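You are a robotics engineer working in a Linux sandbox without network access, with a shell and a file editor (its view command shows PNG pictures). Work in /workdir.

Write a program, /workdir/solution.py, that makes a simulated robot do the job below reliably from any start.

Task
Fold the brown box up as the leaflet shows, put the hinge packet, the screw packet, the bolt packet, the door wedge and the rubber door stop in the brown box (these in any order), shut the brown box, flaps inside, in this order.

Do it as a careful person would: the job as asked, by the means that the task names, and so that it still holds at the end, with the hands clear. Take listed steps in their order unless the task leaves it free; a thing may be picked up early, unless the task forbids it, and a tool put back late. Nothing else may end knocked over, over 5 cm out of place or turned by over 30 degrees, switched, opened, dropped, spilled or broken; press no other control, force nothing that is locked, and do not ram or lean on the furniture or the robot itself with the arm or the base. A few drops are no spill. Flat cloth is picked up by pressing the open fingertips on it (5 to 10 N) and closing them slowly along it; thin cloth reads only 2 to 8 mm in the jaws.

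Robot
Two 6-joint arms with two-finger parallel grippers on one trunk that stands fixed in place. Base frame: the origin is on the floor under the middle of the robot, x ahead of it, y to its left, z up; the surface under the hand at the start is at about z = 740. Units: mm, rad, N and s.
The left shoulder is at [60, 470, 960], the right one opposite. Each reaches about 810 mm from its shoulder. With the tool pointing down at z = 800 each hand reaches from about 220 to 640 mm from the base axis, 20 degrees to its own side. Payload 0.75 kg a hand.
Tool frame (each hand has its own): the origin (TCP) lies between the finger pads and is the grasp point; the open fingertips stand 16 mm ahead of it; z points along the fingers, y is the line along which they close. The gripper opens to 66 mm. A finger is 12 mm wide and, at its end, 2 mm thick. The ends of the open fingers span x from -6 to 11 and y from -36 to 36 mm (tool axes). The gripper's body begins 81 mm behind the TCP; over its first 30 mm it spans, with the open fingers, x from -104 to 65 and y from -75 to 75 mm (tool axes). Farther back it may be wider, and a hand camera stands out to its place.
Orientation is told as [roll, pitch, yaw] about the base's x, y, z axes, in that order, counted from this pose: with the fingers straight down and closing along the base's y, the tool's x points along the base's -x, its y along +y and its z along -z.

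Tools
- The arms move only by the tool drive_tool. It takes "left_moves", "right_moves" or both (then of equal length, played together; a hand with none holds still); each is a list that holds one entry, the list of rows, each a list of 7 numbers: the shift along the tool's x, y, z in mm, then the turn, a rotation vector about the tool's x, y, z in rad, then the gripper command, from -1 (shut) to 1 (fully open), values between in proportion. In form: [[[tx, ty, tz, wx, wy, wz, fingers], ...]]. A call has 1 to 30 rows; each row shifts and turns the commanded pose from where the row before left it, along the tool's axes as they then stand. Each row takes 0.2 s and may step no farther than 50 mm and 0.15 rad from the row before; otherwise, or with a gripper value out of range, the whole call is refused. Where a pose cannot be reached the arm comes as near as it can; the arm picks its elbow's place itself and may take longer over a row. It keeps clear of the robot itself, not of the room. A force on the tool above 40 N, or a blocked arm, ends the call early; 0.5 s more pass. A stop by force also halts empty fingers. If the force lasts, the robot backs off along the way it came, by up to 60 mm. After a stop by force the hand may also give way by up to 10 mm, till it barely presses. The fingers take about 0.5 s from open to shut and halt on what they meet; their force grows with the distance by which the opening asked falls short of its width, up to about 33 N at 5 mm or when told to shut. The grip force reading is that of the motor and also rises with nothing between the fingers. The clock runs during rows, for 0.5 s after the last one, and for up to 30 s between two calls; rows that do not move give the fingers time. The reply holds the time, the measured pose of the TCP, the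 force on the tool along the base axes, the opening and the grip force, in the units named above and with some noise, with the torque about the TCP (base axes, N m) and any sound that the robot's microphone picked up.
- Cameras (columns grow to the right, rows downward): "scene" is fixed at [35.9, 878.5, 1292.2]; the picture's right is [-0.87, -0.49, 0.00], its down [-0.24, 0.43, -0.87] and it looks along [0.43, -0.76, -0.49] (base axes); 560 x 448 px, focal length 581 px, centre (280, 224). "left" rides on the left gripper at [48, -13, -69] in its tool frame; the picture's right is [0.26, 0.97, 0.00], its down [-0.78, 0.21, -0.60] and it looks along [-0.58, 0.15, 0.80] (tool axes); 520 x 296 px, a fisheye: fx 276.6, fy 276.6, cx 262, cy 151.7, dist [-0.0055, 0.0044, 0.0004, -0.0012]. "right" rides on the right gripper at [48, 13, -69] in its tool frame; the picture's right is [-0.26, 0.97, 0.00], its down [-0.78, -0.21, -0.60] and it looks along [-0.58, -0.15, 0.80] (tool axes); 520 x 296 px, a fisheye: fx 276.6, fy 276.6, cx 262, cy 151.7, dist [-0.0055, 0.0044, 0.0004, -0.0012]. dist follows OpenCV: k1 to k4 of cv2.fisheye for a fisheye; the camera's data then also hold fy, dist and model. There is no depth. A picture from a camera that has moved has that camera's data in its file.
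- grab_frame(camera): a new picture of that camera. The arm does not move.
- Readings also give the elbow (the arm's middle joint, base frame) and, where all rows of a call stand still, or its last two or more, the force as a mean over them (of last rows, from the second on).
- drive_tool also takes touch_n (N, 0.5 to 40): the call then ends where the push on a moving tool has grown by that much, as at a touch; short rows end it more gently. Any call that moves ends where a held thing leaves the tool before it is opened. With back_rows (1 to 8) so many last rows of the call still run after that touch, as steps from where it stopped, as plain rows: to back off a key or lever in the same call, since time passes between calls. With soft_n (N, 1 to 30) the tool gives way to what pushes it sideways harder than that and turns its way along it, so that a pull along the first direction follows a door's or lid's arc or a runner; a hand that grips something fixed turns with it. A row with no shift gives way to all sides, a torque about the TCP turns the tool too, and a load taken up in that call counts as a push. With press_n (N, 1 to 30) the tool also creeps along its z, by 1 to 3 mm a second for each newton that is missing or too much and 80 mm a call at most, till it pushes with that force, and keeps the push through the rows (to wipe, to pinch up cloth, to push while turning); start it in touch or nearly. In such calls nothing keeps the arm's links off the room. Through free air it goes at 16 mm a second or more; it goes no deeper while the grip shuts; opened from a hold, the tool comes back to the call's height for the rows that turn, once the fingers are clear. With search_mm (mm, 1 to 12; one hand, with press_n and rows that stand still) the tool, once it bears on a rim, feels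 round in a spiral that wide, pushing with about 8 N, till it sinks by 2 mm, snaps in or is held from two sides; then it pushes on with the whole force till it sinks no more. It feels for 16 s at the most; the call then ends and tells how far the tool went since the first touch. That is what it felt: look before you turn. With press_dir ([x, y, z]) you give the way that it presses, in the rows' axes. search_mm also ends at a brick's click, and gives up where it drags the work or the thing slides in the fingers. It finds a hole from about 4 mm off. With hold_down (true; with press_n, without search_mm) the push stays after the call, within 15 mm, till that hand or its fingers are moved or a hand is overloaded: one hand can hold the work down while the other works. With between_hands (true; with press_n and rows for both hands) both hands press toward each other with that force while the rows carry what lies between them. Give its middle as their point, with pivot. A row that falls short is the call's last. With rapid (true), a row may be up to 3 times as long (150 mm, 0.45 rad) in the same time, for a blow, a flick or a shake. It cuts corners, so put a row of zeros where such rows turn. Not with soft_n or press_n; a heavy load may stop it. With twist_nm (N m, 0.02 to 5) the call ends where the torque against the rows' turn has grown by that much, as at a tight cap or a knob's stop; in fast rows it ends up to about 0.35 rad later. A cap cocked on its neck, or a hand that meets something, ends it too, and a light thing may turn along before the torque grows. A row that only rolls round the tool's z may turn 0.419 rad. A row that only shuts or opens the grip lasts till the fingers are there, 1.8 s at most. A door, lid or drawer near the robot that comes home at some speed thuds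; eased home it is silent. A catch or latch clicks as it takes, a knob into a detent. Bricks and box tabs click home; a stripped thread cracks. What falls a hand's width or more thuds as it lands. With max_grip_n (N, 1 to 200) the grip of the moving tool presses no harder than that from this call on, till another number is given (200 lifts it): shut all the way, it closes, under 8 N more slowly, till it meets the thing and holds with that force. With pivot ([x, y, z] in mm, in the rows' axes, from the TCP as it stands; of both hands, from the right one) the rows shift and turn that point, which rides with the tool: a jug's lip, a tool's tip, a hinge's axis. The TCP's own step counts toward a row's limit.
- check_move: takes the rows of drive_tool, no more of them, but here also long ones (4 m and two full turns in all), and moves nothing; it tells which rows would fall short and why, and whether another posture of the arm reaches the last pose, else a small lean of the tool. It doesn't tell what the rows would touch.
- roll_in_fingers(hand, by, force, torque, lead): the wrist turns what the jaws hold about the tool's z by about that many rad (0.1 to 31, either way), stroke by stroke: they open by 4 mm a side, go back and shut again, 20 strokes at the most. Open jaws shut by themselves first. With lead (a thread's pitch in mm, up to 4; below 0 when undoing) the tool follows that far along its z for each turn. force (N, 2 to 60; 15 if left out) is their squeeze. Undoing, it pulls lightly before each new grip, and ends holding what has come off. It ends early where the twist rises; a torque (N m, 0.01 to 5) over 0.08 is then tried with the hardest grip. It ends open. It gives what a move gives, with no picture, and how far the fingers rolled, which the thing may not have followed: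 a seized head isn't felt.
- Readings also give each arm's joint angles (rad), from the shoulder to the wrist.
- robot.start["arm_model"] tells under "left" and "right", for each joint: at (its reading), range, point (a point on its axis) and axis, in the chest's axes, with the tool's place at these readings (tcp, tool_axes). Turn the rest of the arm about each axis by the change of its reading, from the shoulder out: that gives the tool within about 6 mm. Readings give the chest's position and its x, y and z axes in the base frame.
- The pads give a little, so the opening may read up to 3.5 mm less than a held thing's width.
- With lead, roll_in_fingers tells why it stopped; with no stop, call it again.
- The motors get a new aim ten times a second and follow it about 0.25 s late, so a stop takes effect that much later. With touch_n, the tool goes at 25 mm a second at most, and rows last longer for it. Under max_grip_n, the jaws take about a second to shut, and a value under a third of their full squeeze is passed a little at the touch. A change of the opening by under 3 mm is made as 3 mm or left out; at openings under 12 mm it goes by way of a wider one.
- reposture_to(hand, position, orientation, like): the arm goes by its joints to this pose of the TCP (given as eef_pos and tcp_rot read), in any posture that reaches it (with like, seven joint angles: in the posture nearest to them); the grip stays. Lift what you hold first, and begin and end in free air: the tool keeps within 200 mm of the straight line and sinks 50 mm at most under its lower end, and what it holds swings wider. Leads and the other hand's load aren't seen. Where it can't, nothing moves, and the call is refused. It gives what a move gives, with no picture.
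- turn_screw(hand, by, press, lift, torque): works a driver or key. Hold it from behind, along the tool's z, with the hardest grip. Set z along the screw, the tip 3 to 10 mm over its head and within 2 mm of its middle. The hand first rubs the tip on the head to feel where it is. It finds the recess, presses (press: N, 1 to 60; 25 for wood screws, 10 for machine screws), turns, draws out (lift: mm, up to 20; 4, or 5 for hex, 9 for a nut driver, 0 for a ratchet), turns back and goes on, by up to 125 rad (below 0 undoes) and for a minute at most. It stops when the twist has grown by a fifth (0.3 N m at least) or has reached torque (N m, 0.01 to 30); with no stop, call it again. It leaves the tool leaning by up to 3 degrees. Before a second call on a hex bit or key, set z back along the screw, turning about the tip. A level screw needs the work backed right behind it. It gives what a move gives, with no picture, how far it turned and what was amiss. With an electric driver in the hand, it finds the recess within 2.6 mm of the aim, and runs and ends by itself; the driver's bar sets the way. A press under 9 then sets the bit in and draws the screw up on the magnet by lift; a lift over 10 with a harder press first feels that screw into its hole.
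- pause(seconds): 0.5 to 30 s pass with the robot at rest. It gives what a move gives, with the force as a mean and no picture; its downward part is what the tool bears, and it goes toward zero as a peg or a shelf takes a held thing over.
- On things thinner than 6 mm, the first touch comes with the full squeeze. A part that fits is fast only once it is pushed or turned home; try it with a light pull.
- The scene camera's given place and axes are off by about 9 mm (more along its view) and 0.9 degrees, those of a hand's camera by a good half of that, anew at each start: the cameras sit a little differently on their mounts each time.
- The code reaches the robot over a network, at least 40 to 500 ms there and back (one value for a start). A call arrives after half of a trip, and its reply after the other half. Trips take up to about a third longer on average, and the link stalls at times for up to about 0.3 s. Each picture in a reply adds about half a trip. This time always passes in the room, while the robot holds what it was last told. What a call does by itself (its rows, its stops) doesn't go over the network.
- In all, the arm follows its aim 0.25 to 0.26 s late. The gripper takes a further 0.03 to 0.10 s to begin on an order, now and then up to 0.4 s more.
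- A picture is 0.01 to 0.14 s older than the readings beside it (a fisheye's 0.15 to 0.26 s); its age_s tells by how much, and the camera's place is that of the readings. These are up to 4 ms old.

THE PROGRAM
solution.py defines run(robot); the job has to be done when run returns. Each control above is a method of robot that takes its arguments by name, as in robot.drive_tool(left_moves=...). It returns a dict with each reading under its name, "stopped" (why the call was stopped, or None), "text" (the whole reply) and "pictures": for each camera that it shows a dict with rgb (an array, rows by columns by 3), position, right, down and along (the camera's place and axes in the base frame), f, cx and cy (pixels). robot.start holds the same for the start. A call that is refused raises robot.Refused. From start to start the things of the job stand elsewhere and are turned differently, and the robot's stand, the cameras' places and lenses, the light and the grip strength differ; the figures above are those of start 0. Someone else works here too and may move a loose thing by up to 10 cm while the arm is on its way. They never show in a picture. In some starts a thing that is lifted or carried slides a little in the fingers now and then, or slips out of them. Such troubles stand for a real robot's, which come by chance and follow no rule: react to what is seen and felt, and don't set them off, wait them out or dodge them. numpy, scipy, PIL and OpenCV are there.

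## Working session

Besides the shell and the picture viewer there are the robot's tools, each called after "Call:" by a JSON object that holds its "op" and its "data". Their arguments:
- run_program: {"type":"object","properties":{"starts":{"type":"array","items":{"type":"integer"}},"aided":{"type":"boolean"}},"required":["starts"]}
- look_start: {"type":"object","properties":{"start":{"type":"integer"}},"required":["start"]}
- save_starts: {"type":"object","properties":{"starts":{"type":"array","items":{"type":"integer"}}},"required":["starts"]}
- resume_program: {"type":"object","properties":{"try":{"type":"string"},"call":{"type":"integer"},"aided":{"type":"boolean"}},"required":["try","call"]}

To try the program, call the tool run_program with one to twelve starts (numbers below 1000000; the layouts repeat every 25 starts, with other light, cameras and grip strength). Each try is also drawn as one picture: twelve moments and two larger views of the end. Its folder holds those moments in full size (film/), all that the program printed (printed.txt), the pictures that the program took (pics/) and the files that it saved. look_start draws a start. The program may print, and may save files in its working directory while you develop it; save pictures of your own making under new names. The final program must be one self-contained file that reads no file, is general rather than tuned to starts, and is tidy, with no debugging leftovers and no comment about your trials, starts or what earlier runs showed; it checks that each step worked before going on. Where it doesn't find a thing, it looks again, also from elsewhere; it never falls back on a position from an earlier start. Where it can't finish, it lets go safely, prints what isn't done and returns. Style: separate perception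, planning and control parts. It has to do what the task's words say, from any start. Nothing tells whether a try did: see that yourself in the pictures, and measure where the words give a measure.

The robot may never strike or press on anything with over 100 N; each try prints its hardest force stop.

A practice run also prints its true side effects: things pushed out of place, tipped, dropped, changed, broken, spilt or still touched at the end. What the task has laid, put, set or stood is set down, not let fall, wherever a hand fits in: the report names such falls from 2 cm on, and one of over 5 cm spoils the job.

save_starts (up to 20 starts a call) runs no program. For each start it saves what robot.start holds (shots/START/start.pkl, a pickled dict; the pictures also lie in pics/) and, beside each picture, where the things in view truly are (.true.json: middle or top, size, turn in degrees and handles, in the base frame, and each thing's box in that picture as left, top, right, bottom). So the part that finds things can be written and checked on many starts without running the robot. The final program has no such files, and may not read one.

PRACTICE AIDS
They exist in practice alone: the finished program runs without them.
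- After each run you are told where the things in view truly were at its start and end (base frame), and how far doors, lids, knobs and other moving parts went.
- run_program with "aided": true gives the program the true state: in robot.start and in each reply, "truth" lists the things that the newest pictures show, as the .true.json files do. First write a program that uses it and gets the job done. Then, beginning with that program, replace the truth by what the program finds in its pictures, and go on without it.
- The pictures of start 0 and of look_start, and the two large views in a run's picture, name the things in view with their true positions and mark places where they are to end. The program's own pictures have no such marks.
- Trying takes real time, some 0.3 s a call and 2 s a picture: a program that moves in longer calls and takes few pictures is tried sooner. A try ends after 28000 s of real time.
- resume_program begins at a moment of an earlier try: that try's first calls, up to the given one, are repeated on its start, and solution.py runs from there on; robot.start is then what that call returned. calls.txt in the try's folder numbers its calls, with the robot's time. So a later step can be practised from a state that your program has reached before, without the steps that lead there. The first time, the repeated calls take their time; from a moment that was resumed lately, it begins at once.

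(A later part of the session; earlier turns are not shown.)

View /workdir/dev/sheet_080_0.png

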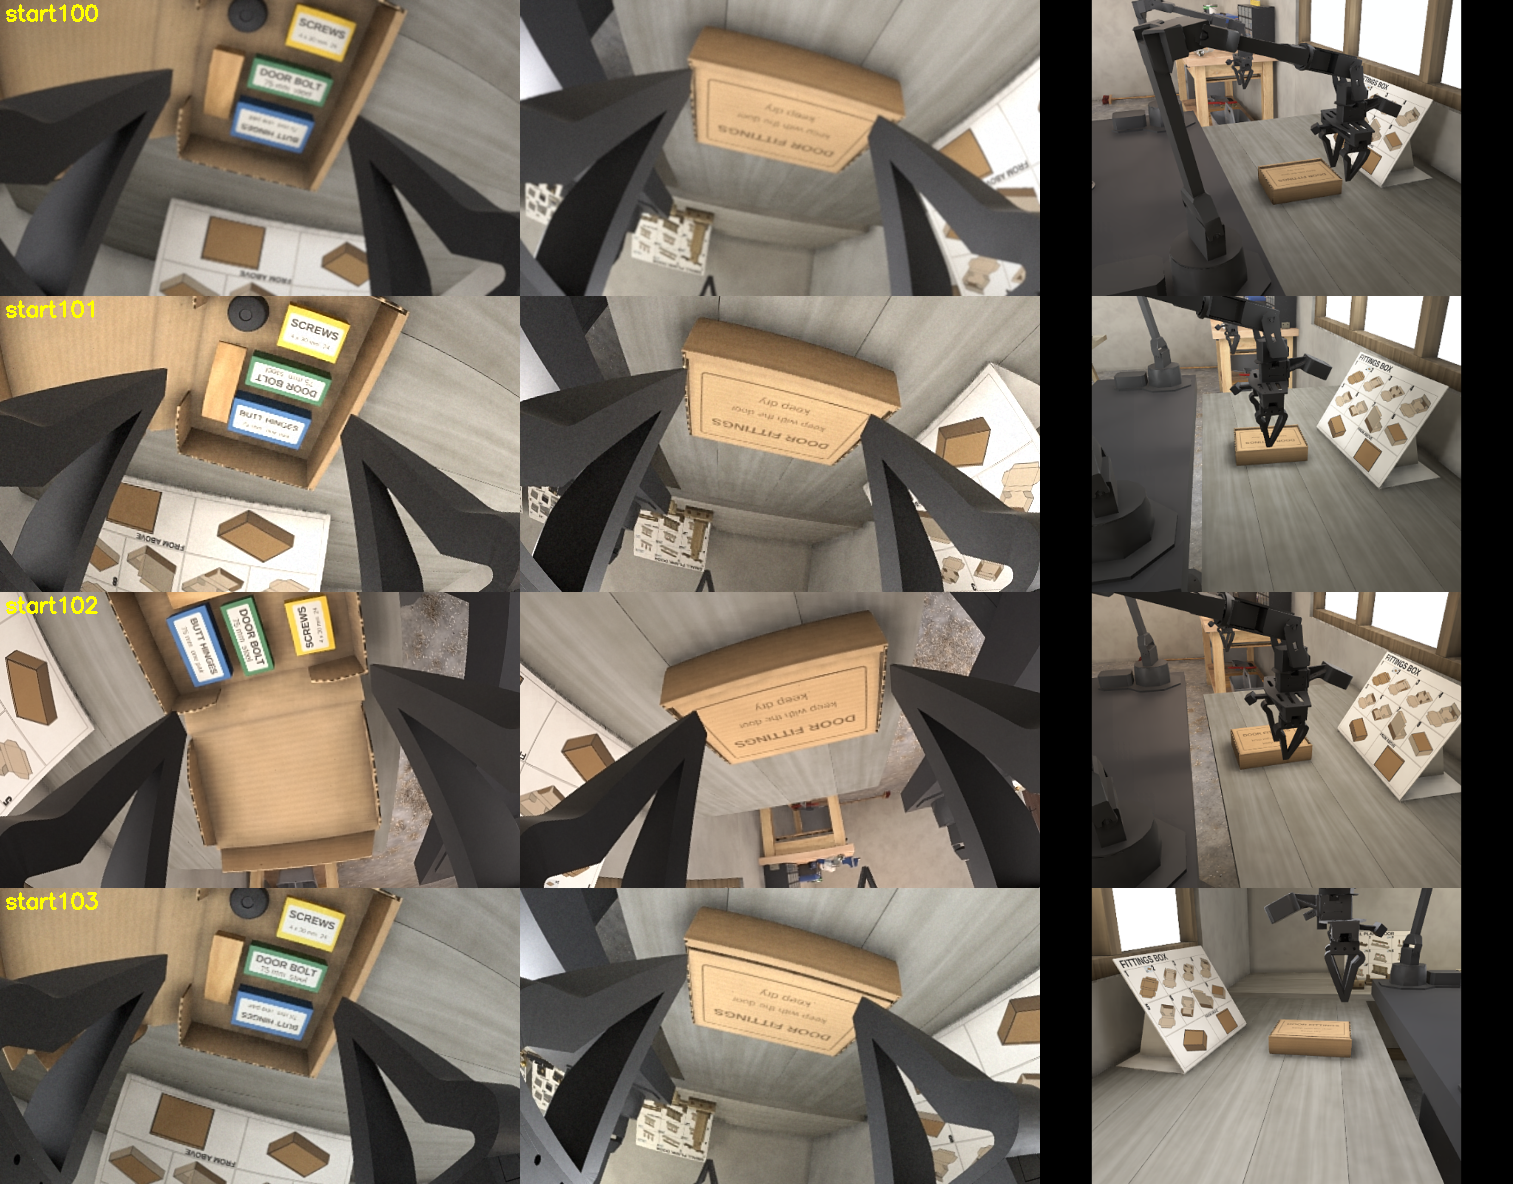

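View /workdir/dev/sheet_080_1.png

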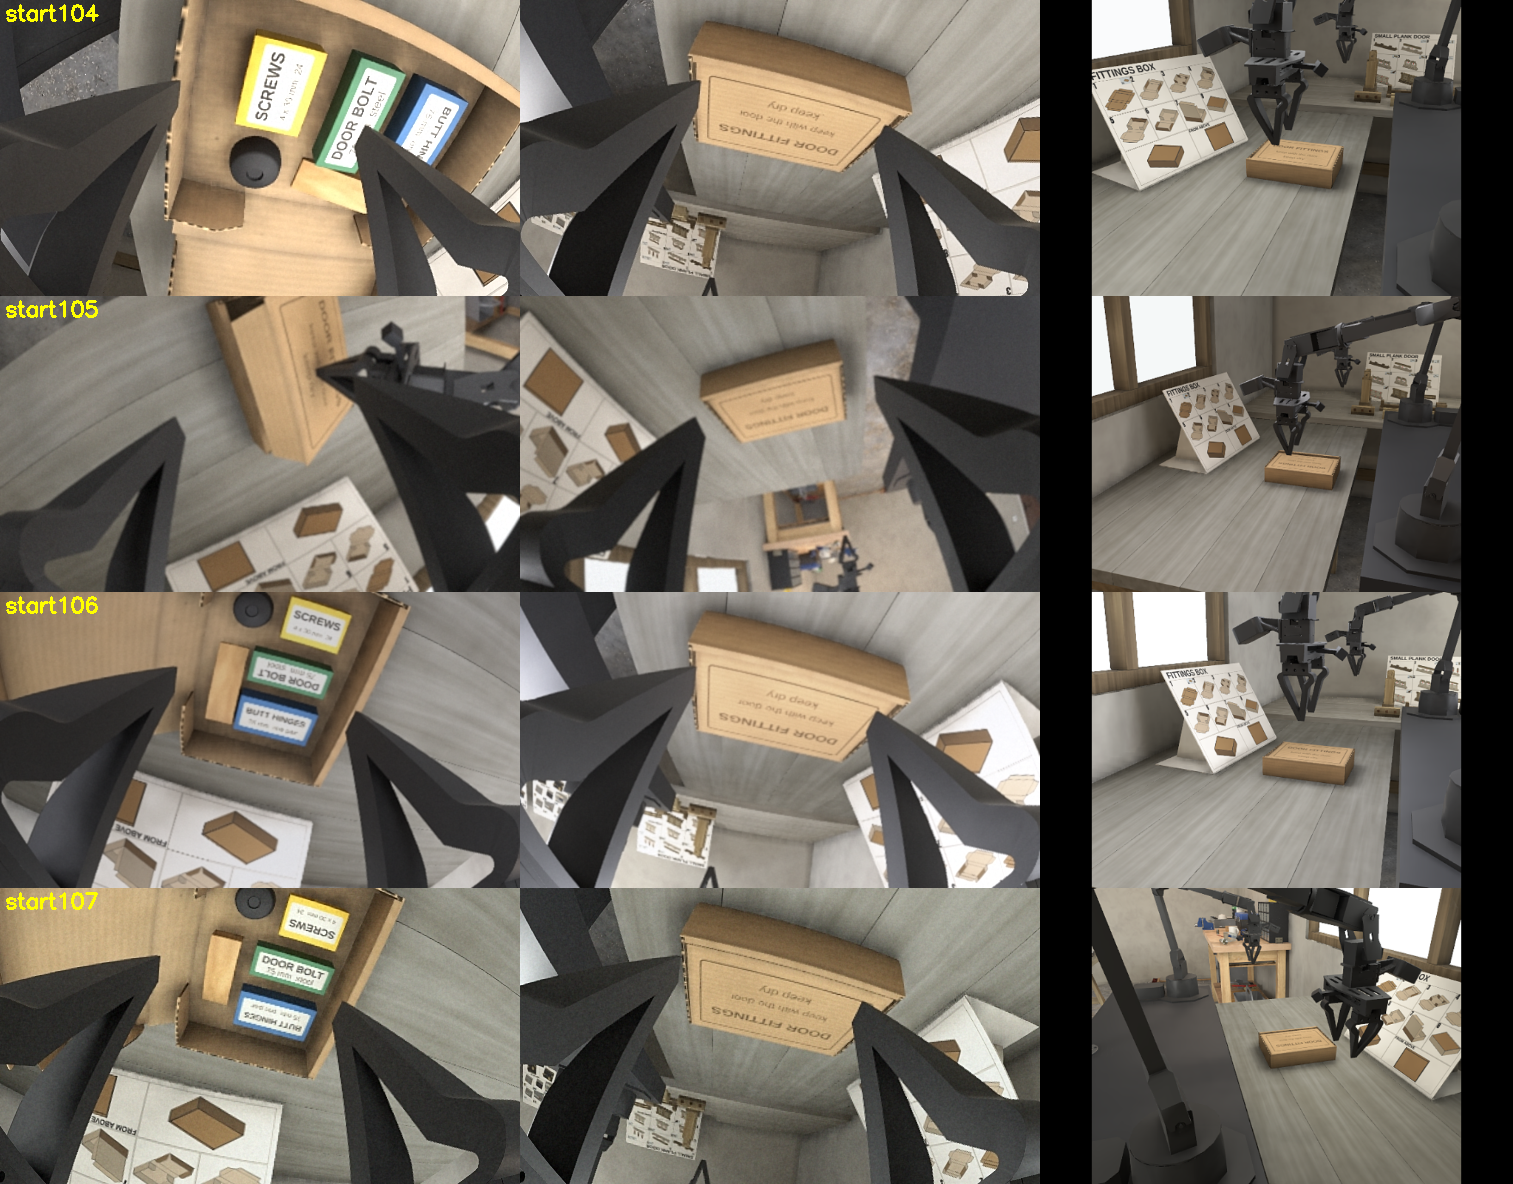

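View /workdir/dev/sheet_080_2.png

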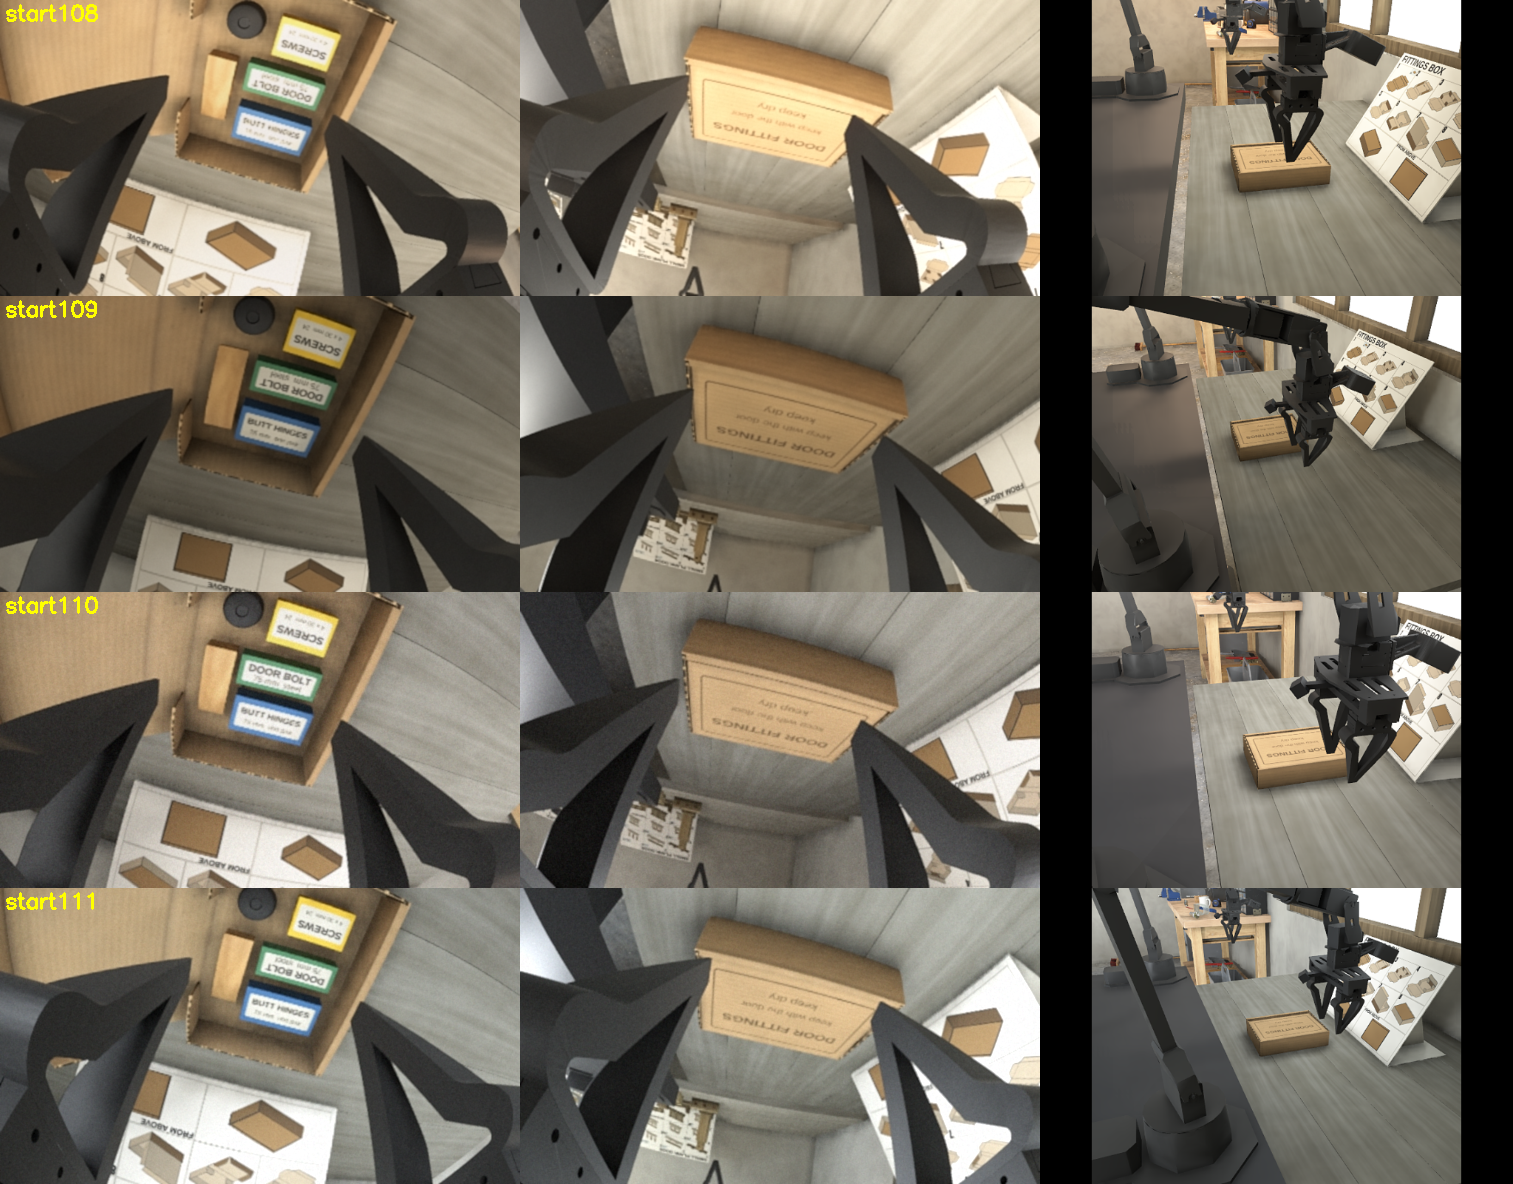

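```bash
cd /workdir; grep -n "touch" src/e_plan.py src/f_control.py; grep -n "^def \|^class " src/e_plan.py | sed -n 1,80p; cat src/f_control.py
```

```text
src/e_plan.py:714:            pick.to(grasp.point, pace=0.15).to().call(touch_n=16)
13:def tool_of(goal):
17:class Script:
82:def joint_path(arm, script):
102:def headroom(obstacle, tip):
108:def choose(arm, write, orientations, both_rolls=True, roll=0.0, then=lambda script: script):
121:def is_possible(plan, *arguments):
129:def swung(axes, most, step=4):
134:def leaned(arm, frame, point, axes, most, step=4):
140:def fingertip(axes, way, opening):
145:def aim_camera(arm, frame, target, distance, axes):
150:def plan_look(arm, frame, target, axes, distance, roll=0.0, both_rolls=True):
155:def plan_calibration(arm, blank, count):
175:def flap_of(name, along):
184:def rest_after(peak):
189:def reach_of(flap, angle):
194:def stand_for(flap, angle):
199:def crease_stroke(length, angle, stand, peak):
223:def add_stroke(script, flap, angle, stand, peak):
251:def plan_pinch(arm, frame, flap, angle, peak):
269:def plan_hold(arm, frame, y, away, opening=OPEN):
282:def plan_overbend(arm, frame, flap, angle):
309:def plan_ear(arm, box, side, end, peak):
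332:def front_ray(angle):
336:def on_inner_wall(wall, folds, radius=44.7):
341:def behind_inner_wall(folds, radius=32):
347:def pinch_top(script, level):
353:def plan_crimp(arm, frame, folds):
367:def bend_top(script):
371:def crimp_again(script):
378:def lift_by_top(script):
391:def plan_roll(arm, frame, wall):
417:def take_wall(script, raised):
432:def plan_straddle(arm, frame):
440:def rock_wall(script, width, raised):
456:def leave_wall(script, raised):
469:def plan_press(arm, frame, top, force):
478:def plan_drag(arm, box, station):
505:def back_ray(angle):
509:def on_lid(wall, lid, along, above=0.0):
514:def from_the_front(lean):
520:def plan_steady(arm, box, side):
531:def plan_break_back_wall(arm, box, side):
554:def on_lid_outside(total):
560:def lid_under(tip):
569:def push_lid(script, start, end, force=2.5):
578:def plan_raise_lid(arm, box, total):
591:def plan_raise_bent_lid(arm, box, total):
605:def plan_fence(arm, box):
613:def on_flap(box, lid, flap, radius):
620:def plan_tuck(arm, box, tucked):
635:def follow_flap(script, box, tucked, total):
648:def gap(a, b):
653:def footprint(box):
657:def room_taken(box):
667:def finger_prints(fitting, grasp, opening, height):
674:def grasps(fitting, lean):
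687:def walls_of(box):
696:def plan_transfer(arm, fitting, targets, obstacles, height, lean):
728:def plan_draw(arm, fitting, shift):


# ======================================================================================
# Control
# ======================================================================================

class Blocked(Trouble):
    """A move was stopped by force or fell short."""


class Slipped(Trouble):
    """The carried thing left the fingers."""


class Hand:
    """Plays scripts on one arm, allowing for its misreadings, its give and its friction."""

    FRICTION = vec(3.3, 1.1, 9, 2.8, 2.4, 6.4) / 1000               # rad by which a moving joint trails
    FRICTION_BY_LOAD = vec(0, 1.4, 0, 0, 0, 0) / 1000               # rad / N m
    DROOP = vec(0, -1.9, -3.4, -11.6, -11.7, 0) / 1000              # rad / N m
    FIRST_LEAD = vec(-2, -10, -9, 0, -1.5, 1.7) / 1000

    def __init__(self, rig, name):
        self.rig, self.name, self.arm = rig, name, Arm(name)
        self.carrying = 0.0             # the width of the fitting in the fingers
        self.heading = np.zeros(6)      # which way each joint has last been driven, from -1 to 1
        self.bias = np.zeros(6)         # by how much each joint needs more command than the model says
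        self.push_gain = 1.0            # the same for the force, as a factor
        self.lead = np.zeros(6)         # by how much the command is ahead to overcome friction
        self.goal = Goal(None, None, TIP, None, OPEN)
        self.resync()
        self.command = self.arm.forward(self.joints + self.FIRST_LEAD)

    def reading(self, what):
        return self.rig.reply[f'{self.name}_{what}']

    @property
    def read_pose(self):
        axes = Rotation.from_euler('xyz', self.reading('tcp_rot')).as_matrix() * [-1, 1, -1]
        return Pose(vec(*self.reading('eef_pos')), axes)

    @property
    def joints(self):
        return self.arm.inverse(self.read_pose)

    @property
    def tool(self):
        return self.arm.true_tool(self.joints)

    @property
    def miss(self):
        """How far the hand is off its goal."""
        return self.tool.outward(self.goal.offset) - self.goal.point

    def resync(self):
        """Start afresh from where the hand is."""
        self.queue, self.command = [], self.read_pose
        self.adopt()

    def adopt(self):
        """Take the present pose as the goal."""
        self.goal = self.goal._replace(point=self.tool.outward(self.goal.offset), axes=self.tool.axes, force=np.zeros(3))

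    def script(self, frame=BASE):
        """A script that goes on from the present goal."""
        goal = self.goal
        return Script(frame, frame.inward(goal.point), frame.axes.T @ goal.axes, goal.opening, goal.offset,
                      goal.force @ frame.axes)

    def _queue(self, goal):
        q = self.arm.joints_for(tool_of(goal))
        load = self.arm.gravity(q)
        friction = self.FRICTION + self.FRICTION_BY_LOAD * np.abs(load)
        self.heading = np.clip(self.heading + 4 * (q - self.arm.joints_for(tool_of(self.goal))) / friction, -1, 1)
        self.lead = self.heading * friction * np.interp(-goal.force[2], (4, 12), (0.9, 0.75))
        if not goal.force.any():
            self.push_gain = 1.0
        give = self.arm.give(q, goal.force * (1, 1, self.push_gain), goal.axes @ goal.offset)
        self.queue.append((self.arm.forward(q + give + self.lead + self.DROOP * load + self.bias), goal.opening))
        self.goal = goal

    def insist(self):
        """Queue the present goal once more."""
        self._queue(self.goal)

    def _travel(self, goal):
        """Queue a move along a straight line in the joints, lifted where the fingertips would dip or meet the box."""
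        start, end, opening = tool_of(self.goal), tool_of(goal), self.goal.opening
        q0, q1 = self.arm.inverse(start), self.arm.inverse(end)
        angle = max(np.linalg.norm(rotvec_of(start.axes.T @ end.axes)), np.abs(q1 - q0).max())
        count = int(np.ceil(max(np.linalg.norm(end.origin - start.origin) / 38, angle / 0.13) - 1e-3))
        heights = start.outward(TIP)[2], end.outward(TIP)[2]
        for k in range(count + 1) if count > 1 else ():
            tool = self.arm.forward(q0 + (q1 - q0) * k / count)
            tip = tool.outward(TIP)
            tip[0] = max(tip[0], min(280, start.outward(TIP)[0], end.outward(TIP)[0]))
            height = max(tip[2], np.interp(k, (0, count), heights), headroom(self.rig.obstacle, tip))
            if 0 < k < count or height > tip[2] + 8:
                self._queue(Goal(vec(*tip[:2], height), tool.axes, TIP, np.zeros(3),
                                 np.interp(k, (0, min(count, 4)), (opening, goal.opening))))
        if count or opening != goal.opening:
            self._queue(goal)

    def prepare(self, script):
        """Queue a script that has no calls of its own."""
        self._travel(script.steps[0])
        for goal in script.goals[1:]:
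            self._queue(goal)

    def play(self, script):
        self._travel(script.steps[0])
        for step in script.steps[1:]:
            if isinstance(step, Goal):
                self._queue(step)
            else:
                self.rig.run(**step.options)
                if step.correction == 'place':
                    self.settle()
                elif step.correction == 'force':
                    self.bear()
        self.rig.run()

    def settle(self):
        """Correct the aim by where the hand has come to rest."""
        for attempt in range(4):
            q = self.joints
            lacking = self.arm.joints_for(tool_of(self.goal)) - q
            self.bias += lacking * np.where(lacking * self.heading > 0, 0.8, 0.4) * (np.abs(self.heading) > 0.7)
            if np.linalg.norm(self.miss) < 3 + attempt / 2 or attempt == 3:
                return
            matters = np.abs(lacking) * np.linalg.norm(self.arm.jacobian(q)[:3], axis=0) > 1.2
            self.heading[matters] = np.where(lacking * self.heading > 0, 1, 0.8)[matters] * np.sign(lacking[matters])
            self.insist()
            self.rig.run()

    def bear(self):
        """Correct the downward push by the force that the hand feels, less what its own friction takes."""
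        friction = np.linalg.solve(self.arm.jacobian(self.joints).T, self.arm.STIFFNESS * self.lead * 1000)
        wanted, felt = -self.goal.force[2], self.reading('contact_force')[2] + np.clip(friction[2], -7, 7)
        self.push_gain = np.clip(self.push_gain + 0.8 * np.clip(wanted - felt, -8, 8) / wanted, 0.5, 1.6)

    def rows(self, waypoints):
        """Rows of drive_tool that lead from the commanded pose through the waypoints."""
        rows, at = [], self.command
        for pose, opening in waypoints:
            step = at.inverse().then(pose)
            rows.append([*map(float, step.origin), *map(float, rotvec_of(step.axes)),
                         float(np.clip(opening / 33 - 1, -1, 1))])
            at = pose
        return rows

    def view(self):
        picture = self.rig.hear(self.rig.robot.grab_frame(camera=self.name))['pictures'][self.name]
        return View(picture, self.arm, self.reading('width'))


class Rig:
    """Both hands and the link to the robot."""

    ROWS = 30                   # of one call

    def __init__(self, robot):
        self.robot, self.reply = robot, robot.start
        self.clicks = 0
        self.obstacle = np.zeros((1, 3))        # points of the box, which travelling hands keep above
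        self.left, self.right = self.hands = Hand(self, 'left'), Hand(self, 'right')
        for hand in self.hands:
            hand.arm.mount = hand.read_pose.inverse().then(stated_camera(robot.start['pictures'][hand.name]))

    @staticmethod
    def _within_row_limits(hands):
        """The hands' queues, of one length, split where a step is too long for one row."""
        length = max(len(hand.queue) for hand in hands)
        paths = [[] for _ in hands]
        for k in range(length):
            ends = [hand.queue[min(k, len(hand.queue) - 1)] for hand in hands]
            starts = [path[-1][0] if path else hand.command for hand, path in zip(hands, paths)]
            steps = [(end.origin - start.origin, rotvec_of(start.axes.T @ end.axes))
                     for start, (end, _) in zip(starts, ends)]
            parts = int(max(max(np.linalg.norm(shift) / 49, np.linalg.norm(twist) / 0.148) for shift, twist in steps)) + 1
            for path, start, (shift, twist), (_, opening) in zip(paths, starts, steps, ends):
                path += [(Pose(start.origin + shift * u, start.axes @ rotation(twist * u)), opening)
                         for u in np.arange(1, parts + 1) / parts]
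        return paths

    def hear(self, reply):
        self.clicks += str(reply.get('heard', '')).count('click')
        return reply

    def run(self, max_grip_n=200, **options):
        """Play what the hands have queued."""
        while hands := [hand for hand in self.hands if hand.queue]:
            paths = self._within_row_limits(hands)
            moves = {f'{hand.name}_moves': [hand.rows(path[:self.ROWS])] for hand, path in zip(hands, paths)}
            self.reply = self.hear(self.robot.drive_tool(**moves, max_grip_n=max_grip_n, **options))
            if self.reply['stopped']:
                self._after_stop(dict(zip(hands, paths)))
                continue
            for hand, path in zip(hands, paths):
                hand.command, hand.queue = path[:self.ROWS][-1][0], path[self.ROWS:]
            for hand in hands:
                self._check_reach(hand)

    def _after_stop(self, paths):
        """A stop sets both commands to where the hands are. Go on if it was only card that slid from the fingers."""
        stop = self.reply['stopped']
        slid = 'left the tool' in stop
        lost = any(hand.reading('width') < hand.carrying - 9 for hand in paths)
        if lost or not slid:
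            for hand in self.hands:
                hand.resync()
            raise (Slipped if lost else Blocked)(stop)
        done = int(re.search(r'row (\d+)', stop).group(1))
        for hand in self.hands:
            hand.command = hand.read_pose
            if hand in paths:
                hand.queue = paths[hand][min(done, len(paths[hand]) - 1):]
            else:
                hand.insist()

    def _check_reach(self, hand):
        """Keep farther off the robot's body from now on if that was in the way; give up if the hand fell far short."""
        for note in (text for key, text in self.reply.items() if key.startswith(hand.name) and 'out of reach' in key):
            if 'body' in note:
                hand.arm.trunk += 4
            if max(map(float, re.findall(r'short by ([\d.]+) mm', note)), default=99) > 8:
                hand.resync()
                raise Blocked(f'the {hand.name} hand fell short in {note}')

    def together(self, scripts):
        """Play a script for each hand at the same time."""
        for hand, script in scripts.items():
            hand.prepare(script)
        self.run()
```

```bash
cd /workdir; for d in runs/077* runs/078* runs/079*; do echo -n "$d: "; awk '/== 5/{f=1} /== 6/{f=0} f' $d/out.txt | grep -o "\*wt [0-9-]*/[0-9?-]* \*iw [0-9-]*/[0-9?-]*" | tr '\n' ';' ; echo -n " END "; awk '/== 9/{f=1} f' $d/out.txt | grep -o " wt [0-9-]*/[0-9?-]*" | tail -1; echo; done | grep -v '^$' | cut -c1-250; grep -c "changed by as much" runs/07[789]*/out.txt | grep -v ":0"
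```

```text
runs/077_start31: *wt 6/6 *iw 3/6;*wt 18/8 *iw 6/16;*wt 28/10 *iw 5/34;*wt 38/? *iw 63/?;*wt 88/71 *iw 93/108;*wt 89/81 *iw 93/98; END  wt 86/80
runs/077_start34: *wt 3/10 *iw 1/0;*wt 9/15 *iw 2/2;*wt 19/20 *iw 5/4;*wt 42/? *iw 21/?;*wt 88/79 *iw 93/100;*wt 90/89 *iw 94/90; END 
runs/077_start47: *wt 6/10 *iw 2/2;*wt 20/16 *iw 6/5;*wt 23/23 *iw 7/7;*wt 46/39 *iw 16/8;*wt 42/? *iw 27/?;*wt 88/79 *iw 93/100;*wt 90/90 *iw 94/89; END 
runs/077_start50: *wt 5/10 *iw 2/1;*wt 11/14 *iw 2/4;*wt 19/19 *iw 5/5;*wt 14/? *iw 3/?;*wt 47/56 *iw 46/30;*wt 88/80 *iw 93/99;*wt 90/87 *iw 94/92; END 
runs/077_start51: *wt 7/10 *iw 2/1;*wt 11/15 *iw 2/3;*wt 19/19 *iw 4/5;*wt 43/? *iw 21/?;*wt 87/78 *iw 93/102;*wt 89/89 *iw 93/90; END 
runs/077_start52:  END 
runs/077_start55: *wt 5/8 *iw 2/3;*wt 12/11 *iw 4/7;*wt 21/13 *iw 7/13;*wt 43/? *iw 30/?;*wt 88/79 *iw 93/100;*wt 92/89 *iw 94/90; END 
runs/077_start58: *wt 6/8 *iw 3/4;*wt 17/13 *iw 5/8;*wt 24/16 *iw 7/15;*wt 42/? *iw 27/?;*wt 87/76 *iw 93/102;*wt 90/89 *iw 94/90; END 
runs/077_start62: *wt 5/10 *iw 2/-1;*wt 10/16 *iw 3/-0;*wt 18/20 *iw 5/-0;*wt 42/? *iw 20/?;*wt 88/80 *iw 93/99;*wt 90/89 *iw 94/90; END 
runs/077_start66: *wt 6/10 *iw 2/2;*wt 17/15 *iw 6/4;*wt 25/21 *iw 7/6;*wt 54/? *iw 66/?;*wt 87/78 *iw 93/101;*wt 90/89 *iw 93/90; END 
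runs/077_start68: *wt 6/8 *iw 3/4;*wt 20/12 *iw 6/9;*wt 26/14 *iw 9/21;*wt 47/? *iw 27/20;*wt 87/70 *iw 93/108;*wt 87/70 *iw 93/108;*wt 87/70 *iw 93/107;*wt 88/75 *iw 93/104;*wt 90/87 *iw 93/92; END 
runs/077_start74: *wt 8/8 *iw 4/5;*wt 21/12 *iw 8/11;*wt 33/14 *iw 9/28;*wt 41/? *iw 27/?;*wt 88/77 *iw 93/102;*wt 90/89 *iw 94/90; END 
runs/078_start52: *wt 4/10 *iw 1/-1;*wt 9/15 *iw 2/-1;*wt 19/21 *iw 5/0;*wt 42/? *iw 19/?;*wt 89/79 *iw 93/100;*wt 91/90 *iw 94/89; END 
runs/078_start53: *wt 8/9 *iw 1/4;*wt 21/14 *iw 7/8;*wt 21/17 *iw 5/12;*wt 43/? *iw 21/?;*wt 50/54 *iw 22/13;*wt 87/79 *iw 93/100;*wt 89/89 *iw 93/90; END 
runs/078_start54: *wt 8/9 *iw 1/2;*wt 20/15 *iw 5/5;*wt 27/21 *iw 9/8;*wt 44/? *iw 21/?;*wt 88/78 *iw 93/101;*wt 89/88 *iw 93/91; END 
runs/078_start57: *wt 5/9 *iw 2/2;*wt 10/14 *iw 3/4;*wt 21/19 *iw 6/7;*wt 44/? *iw 21/?;*wt 88/77 *iw 93/102;*wt 91/88 *iw 94/91; END 
runs/078_start60: *wt 4/10 *iw 3/0;*wt 12/14 *iw 4/2;*wt 20/18 *iw 6/3;*wt 42/? *iw 19/?;*wt 87/78 *iw 93/100;*wt 91/89 *iw 94/90; END  wt 89/95
runs/078_start61: *wt 6/8 *iw 3/5;*wt 18/11 *iw 5/11;*wt 30/13 *iw 8/24;*wt 45/? *iw 48/?;*wt 88/78 *iw 93/101;*wt 89/89 *iw 93/90; END 
runs/078_start62: *wt 4/9 *iw 1/1;*wt 13/14 *iw 4/4;*wt 22/18 *iw 6/6;*wt 44/? *iw 20/?;*wt 88/79 *iw 93/100;*wt 90/89 *iw 94/90; END 
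runs/078_start63: *wt 4/10 *iw 2/0;*wt 10/15 *iw 3/3;*wt 17/18 *iw 4/3;*wt 43/? *iw 20/?;*wt 88/80 *iw 93/99;*wt 90/89 *iw 94/90; END 
runs/078_start64: *wt 8/8 *iw 3/5;*wt 21/11 *iw 7/12;*wt 32/12 *iw 12/25;*wt 43/? *iw 20/?;*wt 50/45 *iw 60/63;*wt 52/46 *iw 59/65;*wt 52/45 *iw 60/66;*wt 53/46 *iw 59/67;*wt 52/45 *iw 60/67;*wt 53/45 *iw 60/67;*wt 52/45 *iw 60/67;*wt 53/45 *iw 59/67
runs/078_start65: *wt 6/9 *iw 2/2;*wt 13/16 *iw 4/5;*wt 22/20 *iw 6/6;*wt 45/? *iw 21/6;*wt 90/78 *iw 94/101;*wt 91/88 *iw 94/91; END 
runs/078_start67: *wt 5/9 *iw 2/2;*wt 12/13 *iw 3/5;*wt 18/16 *iw 6/7;*wt 44/? *iw 20/?;*wt 87/77 *iw 93/102;*wt 90/89 *iw 94/90; END 
runs/078_start69: *wt 4/10 *iw 1/-2;*wt 9/15 *iw 3/-1;*wt 13/19 *iw 1/-1;*wt 22/23 *iw 6/-0;*wt 43/? *iw 19/?;*wt 87/79 *iw 93/100;*wt 89/88 *iw 93/91; END 
runs/079_start31: *wt 6/6 *iw 2/6;*wt 13/7 *iw 4/13;*wt 27/9 *iw 9/25;*wt 43/? *iw 20/?;*wt 40/42 *iw 66/65;*wt 40/42 *iw 64/69;*wt 40/42 *iw 64/69;*wt 40/42 *iw 66/69;*wt 40/42 *iw 64/70;*wt 40/42 *iw 65/70;*wt 39/42 *iw 65/70;*wt 40/42 *iw 64/70;*w
runs/079_start52: *wt 7/9 *iw 2/1;*wt 12/14 *iw 3/4;*wt 22/18 *iw 6/5;*wt 44/? *iw 20/?;*wt 89/79 *iw 93/100;*wt 91/90 *iw 94/89; END 
runs/079_start60: *wt 5/8 *iw 2/2;*wt 17/13 *iw 5/5;*wt 23/16 *iw 7/8;*wt 45/? *iw 21/?;*wt 88/77 *iw 93/102;*wt 90/88 *iw 94/91; END 
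runs/079_start61: *wt 4/10 *iw 2/-2;*wt 9/16 *iw 2/-1;*wt 18/22 *iw 5/0;*wt 43/? *iw 20/?;*wt 88/79 *iw 93/100;*wt 89/89 *iw 93/90; END 
runs/079_start64: *wt 9/11 *iw 3/1;*wt 19/17 *iw 6/4;*wt 24/24 *iw 6/6;*wt 44/? *iw 21/?;*wt 87/80 *iw 93/100;*wt 90/90 *iw 94/89; END 
runs/079_start70: *wt 3/10 *iw 1/-1;*wt 12/16 *iw 3/-1;*wt 21/22 *iw 7/-0;*wt 43/? *iw 20/?;*wt 88/80 *iw 93/99; END  wt 86/80
runs/079_start71: *wt 3/9 *iw 1/-1;*wt 11/14 *iw 3/-0;*wt 17/20 *iw 4/-0;*wt 42/? *iw 19/?;*wt 87/82 *iw 93/97; END  wt 86/83
runs/079_start73:  END 
runs/079_start74: *wt 3/10 *iw 2/-1;*wt 11/17 *iw 2/-0;*wt 17/23 *iw 5/-0;*wt 43/? *iw 19/?;*wt 88/80 *iw 93/99; END  wt 87/81
runs/079_start79: *wt 6/8 *iw 3/4;*wt 16/12 *iw 5/10;*wt 25/14 *iw 7/20;*wt 51/? *iw 67/?;*wt 88/78 *iw 93/100;*wt 90/89 *iw 94/90; END 
runs/079_start80: *wt 6/5 *iw 3/7;*wt 15/6 *iw 5/14;*wt 25/7 *iw 8/24;*wt 45/? *iw 27/?;*wt 41/44 *iw 64/64;*wt 39/41 *iw 64/71;*wt 40/43 *iw 63/71;*wt 49/43 *iw 61/71;*wt 40/43 *iw 64/71;*wt 50/42 *iw 61/71;*wt 40/43 *iw 64/71;*wt 16/39 *iw 4/120;*w
runs/079_start88: *wt 7/10 *iw 2/0;*wt 13/14 *iw 2/2;*wt 16/17 *iw 4/3;*wt 45/? *iw 21/?;*wt 88/80 *iw 93/99;*wt 89/89 *iw 93/91; END 
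```

```bash
cd /workdir; sed -n 665,737p src/e_plan.py; grep -l "touch_n" runs/07[5-9]*/solution.py | cut -c6-8 | sort | uniq -c; grep -h "   ! " runs/07[789]*/out.txt | sed 's/ *! [0-9]* //; s/row [0-9]*/row N/' | cut -c1-90 | sort | uniq -c | sort -rn | head -12; grep -h "aside" runs/07[789]*/out.txt | cut -c1-120 | sort | uniq -c; for s in 103 104 108; do ls runs/080_start$s/pics/*.png | sed 's/.*\///' | sort -n | sed -n 19,44p | tr '\n' ' '; echo; done
```

```text
def finger_prints(fitting, grasp, opening, height):
    """The room that each open finger takes up below a height."""
    return [fitting.pose.outward(grasp.point + np.array(
        [(x * (6 + 0.22 * up), sign * (opening / 2 + out * (2 + 0.3 * up)), -up)
         for x in (-1, 1) for out in (0, 1) for up in (0, height)]) @ grasp.axes.T) for sign in (1, -1)]


def grasps(fitting, lean):
    """Ways to hold a fitting, in its own frame, with the hand leaning by no more than `lean`; the best first."""
    length, width, height = fitting.size
    if fitting.is_round:
        closings = [(turn(UP, angle - fitting.pose.yaw) @ X, width) for angle in range(0, 180, 15)]
    else:
        closings = [(Y, width)] + [(X, length)] * bool(length < 58 and fitting.name in PACKETS)
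    point = vec(fitting.stance.hold, 0, max(4.0, height - 18))
    for swing in sorted(range(-lean, lean + 1, 5), key=abs):
        for closing, span in closings:
            yield Grasp(point, turn(closing, swing) @ tool_axes(-UP, closing), span)


def walls_of(box):
    shape = Shape(box.angles)
    return [box.pose.outward(shape.places[name].outward(PANELS[name].outline))
            for name in ('left side', 'right side', 'inner wall', 'left back ear', 'right back ear')]


Transfer = namedtuple('Transfer', 'pick place put_back target width')


def plan_transfer(arm, fitting, targets, obstacles, height, lean):
    """Scripts to pick a fitting up, to set it down in one of the target poses, and to put it back.

    `height` is how high it arrives over the target. A round thing ends with the fingers closing along the target's y.
    """
    def set_down(grasp, axes, target, height):
        script = Script(target, grasp.point + UP * height, axes, 0).to().settle()
        return script.to(grasp.point + UP * 8, pace=0.3).to(grasp.point, pace=0.12).to().call()

    for grasp in grasps(fitting, lean):
        opening = next((each for each, up in ((OPEN, 20), (grasp.width + 16, 20), (grasp.width + 9, 0)) if each <= OPEN and all(
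            gap(finger, obstacle) > 2 for finger in finger_prints(fitting, grasp, each, up) for obstacle in obstacles)), None)
        if opening is None:
            continue
        spin = turn(UP, fitting.is_round * (90 - np.degrees(np.arctan2(grasp.axes[1, 1], grasp.axes[0, 1]))))
        options = []
        for axes in (grasp.axes, rolled(grasp.axes)):
            pick = Script(fitting.pose, grasp.point + UP * 70, axes, opening).ease_to(grasp.point + UP * 32)
            pick.to(grasp.point, pace=0.15).to().call(touch_n=16)
            path = joint_path(arm, pick)
            for target in targets if path is not None else ():
                target = Pose(target.origin, target.axes @ spin)
                place = set_down(grasp, axes, target, TABLE + height - target.origin[2])
                end = joint_path(arm, place)
                if end is not None:
                    options.append((abs(path[0, 5]) + abs(end[0, 5] - path[0, 5]),
                                    Transfer(pick, place, set_down(grasp, axes, fitting.pose, 40), target, grasp.width)))
        if options:
            return min(options, key=lambda option: option[0])[1]
    raise OutOfReach(f'the {arm.name} hand cannot take the {fitting.name}')


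def plan_draw(arm, fitting, shift):
    """Press on a fitting with shut fingers and slide it."""
    top = fitting.pose.outward((fitting.stance.hold * (1.8 if fitting.size[2] < 25 else 0), 0, fitting.size[2]))

    def write(axes):
        script = Script(BASE, top + UP * 60, axes, 0).ease_to(top + UP * 14).to(top, pace=0.15)
        script.to(force=-6 * UP).by(shift, force=-6 * UP + unit(shift) * 2, pace=0.35).to().call()
        return script.to(force=0 * UP).by(UP * 60).call()

    return choose(arm, write, leaned(arm, BASE, top, tool_axes(-UP, np.cross(UP, shift)), 48))
      1 075
      1 076
     12 077
     12 078
     12 079
     34 stopped in row N (left hand): the held thing left the tool; the commanded pose is now the 
     31 None click, click
      5 stopped in row N (left hand): the force on the tool passed its limit at 40 N (the readings
      3 stopped in row N (right hand): the held thing left the tool; the commanded pose is now the
      2 stopped in row N (left hand): the force on the tool passed its limit at 45 N (the readings
      2 stopped in row N (left hand): the force on the tool passed its limit at 43 N (the readings
      1 stopped in row N (left hand): the force on the tool passed its limit at 47 N (the readings
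      1 moving the bolt packet aside: the bolt packet is not in the fingers
      3 moving the door wedge aside: the door wedge is not in the fingers
      1 moving the rubber door stop aside: the rubber door stop is not in the fingers
048_right.png 051_right.png 054_right.png 058_left.png 061_right.png 065_left.png 068_left.png 070_left.png 072_left.png 086_left.png 104_right.png 106_right.png 121_left.png 133_left.png 146_left.png 157_left.png 163_left.png 175_left.png 185_left.png 194_left.png 204_left.png 213_left.png 221_left.png 231_left.png 239_left.png 249_right.png 
045_right.png 048_right.png 051_right.png 055_left.png 058_right.png 062_left.png 075_left.png 084_left.png 086_left.png 088_left.png 097_left.png 099_left.png 112_right.png 124_right.png 135_left.png 146_left.png 156_left.png 167_left.png 173_left.png 183_left.png 192_left.png 202_left.png 211_left.png 219_left.png 227_left.png 236_left.png 
045_right.png 048_right.png 051_right.png 055_left.png 058_right.png 062_left.png 065_left.png 067_left.png 069_left.png 078_left.png 092_left.png 106_right.png 118_right.png 130_left.png 141_left.png 145_left.png 156_left.png 160_left.png 162_left.png 172_left.png 179_left.png 190_left.png 200_left.png 211_left.png 220_left.png 228_left.png 
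```

```bash
cd /workdir; python3 - <<'P'
import cv2,numpy as np
S={103:['065','068','070','072'],104:['075','084','086','088'],108:['062','065','067','069']}
rows=[]
for s,L in S.items():
    r=[]
    for n in L:
        im=cv2.imread(f'runs/080_start{s}/pics/{n}_left.png'); cv2.putText(im,f'{s} {n}',(5,20),0,0.7,(0,255,255),2); r.append(cv2.resize(im,None,fx=0.8,fy=0.8))
    rows.append(np.hstack(r))
cv2.imwrite('dev/touch.png',np.vstack(rows))
P
sed -n 54,80p runs/080_start103/calls.txt | tr '\n' ';'
```

```text
54 160.5 s grab_frame;55 168.0 s drive_tool;56 170.8 s drive_tool;57 171.8 s drive_tool;58 172.9 s drive_tool;59 173.9 s drive_tool;60 177.6 s drive_tool;61 180.8 s drive_tool;62 185.9 s drive_tool;63 186.9 s drive_tool;64 190.4 s drive_tool;65 190.7 s grab_frame;66 195.5 s drive_tool;67 196.5 s drive_tool;68 197.5 s drive_tool;69 200.0 s drive_tool;70 202.1 s drive_tool;71 203.5 s drive_tool;72 210.4 s drive_tool;73 213.8 s drive_tool;74 214.9 s drive_tool;75 215.9 s drive_tool;76 217.9 s drive_tool;77 220.3 s drive_tool;78 226.5 s drive_tool;79 228.8 s drive_tool;80 229.1 s grab_frame;
```

View /workdir/dev/touch.png

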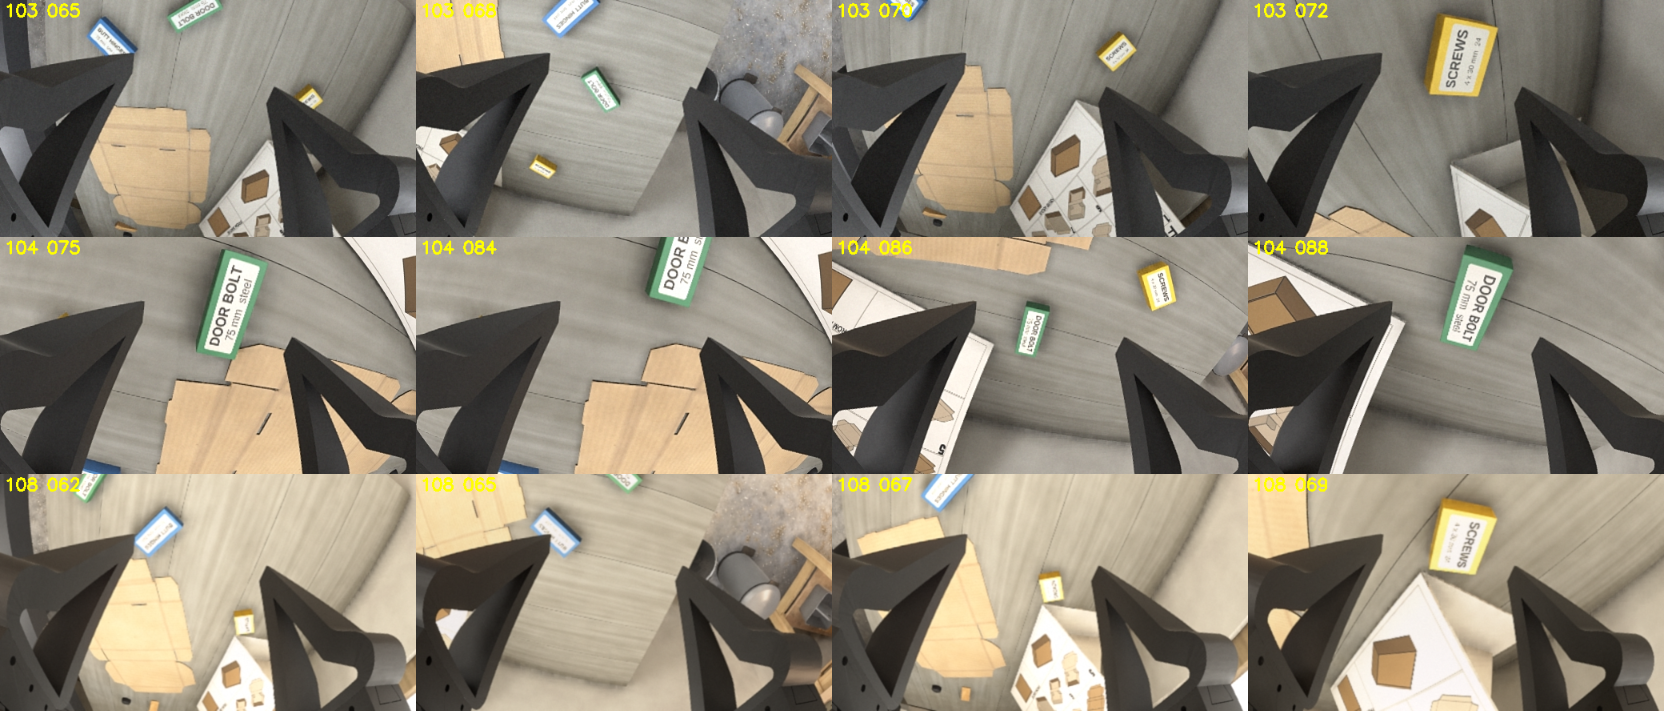

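```bash
cd /workdir; python3 - <<'P'
import cv2,numpy as np
S={103:['072','086'],104:['088','097','099'],108:['069','078']}
rows=[]
for s,L in S.items():
    r=[]
    for n in L:
        im=cv2.imread(f'runs/080_start{s}/pics/{n}_left.png'); cv2.putText(im,f'{s} {n}',(5,20),0,0.7,(0,255,255),2); r.append(cv2.resize(im,None,fx=0.8,fy=0.8))
    r+= [np.zeros_like(r[0])]*(3-len(r))
    rows.append(np.hstack(r))
cv2.imwrite('dev/touch.png',np.vstack(rows))
P
sed -n 1,128p src/e_plan.py
```

```text
# ======================================================================================
# Planning
# ======================================================================================

Goal = namedtuple('Goal', 'point axes offset force opening')
Call = namedtuple('Call', 'correction options')
NEARLY_SHUT = 157               # how far back wall and lid are bent together when the flap is taken in hand
TUCKED = 106                    # the angle at which the flap of the lid passes behind the front wall


def tool_of(goal):
    return Pose(goal.point - goal.axes @ goal.offset, goal.axes)


class Script:
    """Rows for one hand, cut into calls. It begins with a pose that the hand reaches through free air.

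    Each row puts the point `offset` of the tool at `point` and has it push with `force`.
    They are given in the script's frame and kept in the base frame.
    """

    def __init__(self, frame, point, axes, opening=OPEN, offset=TIP, force=(0, 0, 0)):
        self.frame, self.steps = frame, []
        self._add(Goal(vec(*point), axes, vec(*offset), vec(*force), opening))

    def _add(self, goal):
        self.last, frame = goal, self.frame
        self.steps.append(goal._replace(point=frame.outward(goal.point), axes=frame.axes @ goal.axes,
                                        force=frame.axes @ goal.force))

    def to(self, point=None, axes=None, opening=None, force=None, offset=None, pace=1.0, rows=1):
        """A straight move; what is left out stays as it is."""
        old = self.last
        new = Goal(*(was if wanted is None else np.array(wanted, float)
                     for was, wanted in zip(old, (point, axes, offset, force, opening))))
        twist = rotvec_of(old.axes.T @ new.axes)
        length = max(np.linalg.norm(new.point - old.point), np.linalg.norm(new.offset - old.offset))
        count = int(np.ceil(max(rows, length / (35 * pace), np.linalg.norm(twist) / (0.131 * pace),
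                                np.linalg.norm(new.force - old.force) / 4) - 0.05))
        for u in np.arange(1, count + 1) / count:
            self._add(Goal(*(a + (b - a) * u for a, b in zip(old, new)))._replace(axes=old.axes @ rotation(twist * u)))
        return self

    def by(self, shift, **how):
        return self.to(self.last.point + shift, **how)

    def grip(self):
        return self.to(opening=0, rows=3).to(rows=2).call()

    def call(self, **options):
        self.steps.append(Call(None, options))
        return self

    def settle(self):
        """End the call and correct the hand's aim by where it has come to rest, which is in free air."""
        self.steps.append(Call('place', {}))
        return self

    def ease_to(self, point):
        """A move that ends slowly, after which the aim is corrected."""
        way = self.last.point - point
        return self.to(point + unit(way) * min(12, np.linalg.norm(way) / 2)).to(point, rows=3).settle()

    def bear(self, **options):
        """End the call and correct the hand's downward push by the force that it feels."""
        self.steps.append(Call('force', options))
        return self

    @property
    def goals(self):
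        return [step for step in self.steps if isinstance(step, Goal)]


# ---- What the arms can reach

GRIPPER_BODY = np.array([(x, y * s, -81.0) for x, y in ((20, 75), (-20, 75), (65, 35), (-104, 30)) for s in (1, -1)])
JOINT_MARGIN = vec(0.05, 0.02, 0.05, 0.08, 0.08, 0.08)


def joint_path(arm, script):
    """The joint angles along a script, or None if the arm cannot follow it."""
    path = []
    for goal in script.goals:
        tool = tool_of(goal)
        q = arm.inverse(tool) - arm.errors[:6]
        x, _, z = tool.outward(GRIPPER_BODY).T
        off_room = (x < max(595, goal.point[0]) + 0.45 * (z - TABLE)).all() and z.min() > TABLE + 22
        if x.min() < arm.trunk + 30:
            sent = arm.joints_for(tool) + arm.give(q, goal.force, goal.axes @ goal.offset)
            x, _, z = arm.forward(sent).outward(GRIPPER_BODY).T
        off_trunk = (x > arm.trunk - 36 * (z > 960)).all()
        smooth = q[4] > 0.17 and (not path or np.abs(q - path[-1]).max() < 0.5)
        if not (arm.stretch(tool) < 588 and off_trunk and off_room and smooth
                and (q > arm.LOWEST + JOINT_MARGIN).all() and (q < arm.HIGHEST - JOINT_MARGIN).all()):
            return None
        path.append(q)


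def headroom(obstacle, tip):
    """How high the fingertips have to be here for the hand to pass over the obstacle's points."""
    distance = np.linalg.norm(obstacle[:, :2] - tip[:2], axis=1)
    return np.max(obstacle[:, 2] + np.interp(distance, (60, 115, 165, 265), (22, -60, -60, -260)))


def choose(arm, write, orientations, both_rolls=True, roll=0.0, then=lambda script: script):
    """The script for the first orientation that the arm can follow, with the wrist rolled nearest to `roll`.

    `then` adds what has to be possible afterwards.
    """
    for axes in orientations:
        paths = [(joint_path(arm, then(write(each))), each) for each in (axes, rolled(axes))[:1 + both_rolls]]
        efforts = [(np.abs(path[:, 5] - roll).max(), each) for path, each in paths if path is not None]
        if efforts:
            return write(min(efforts, key=lambda pair: pair[0])[1])
    raise OutOfReach(f'the {arm.name} hand cannot reach')


def is_possible(plan, *arguments):
    try:
        plan(*arguments)
    except OutOfReach:
        return False
    return True
```

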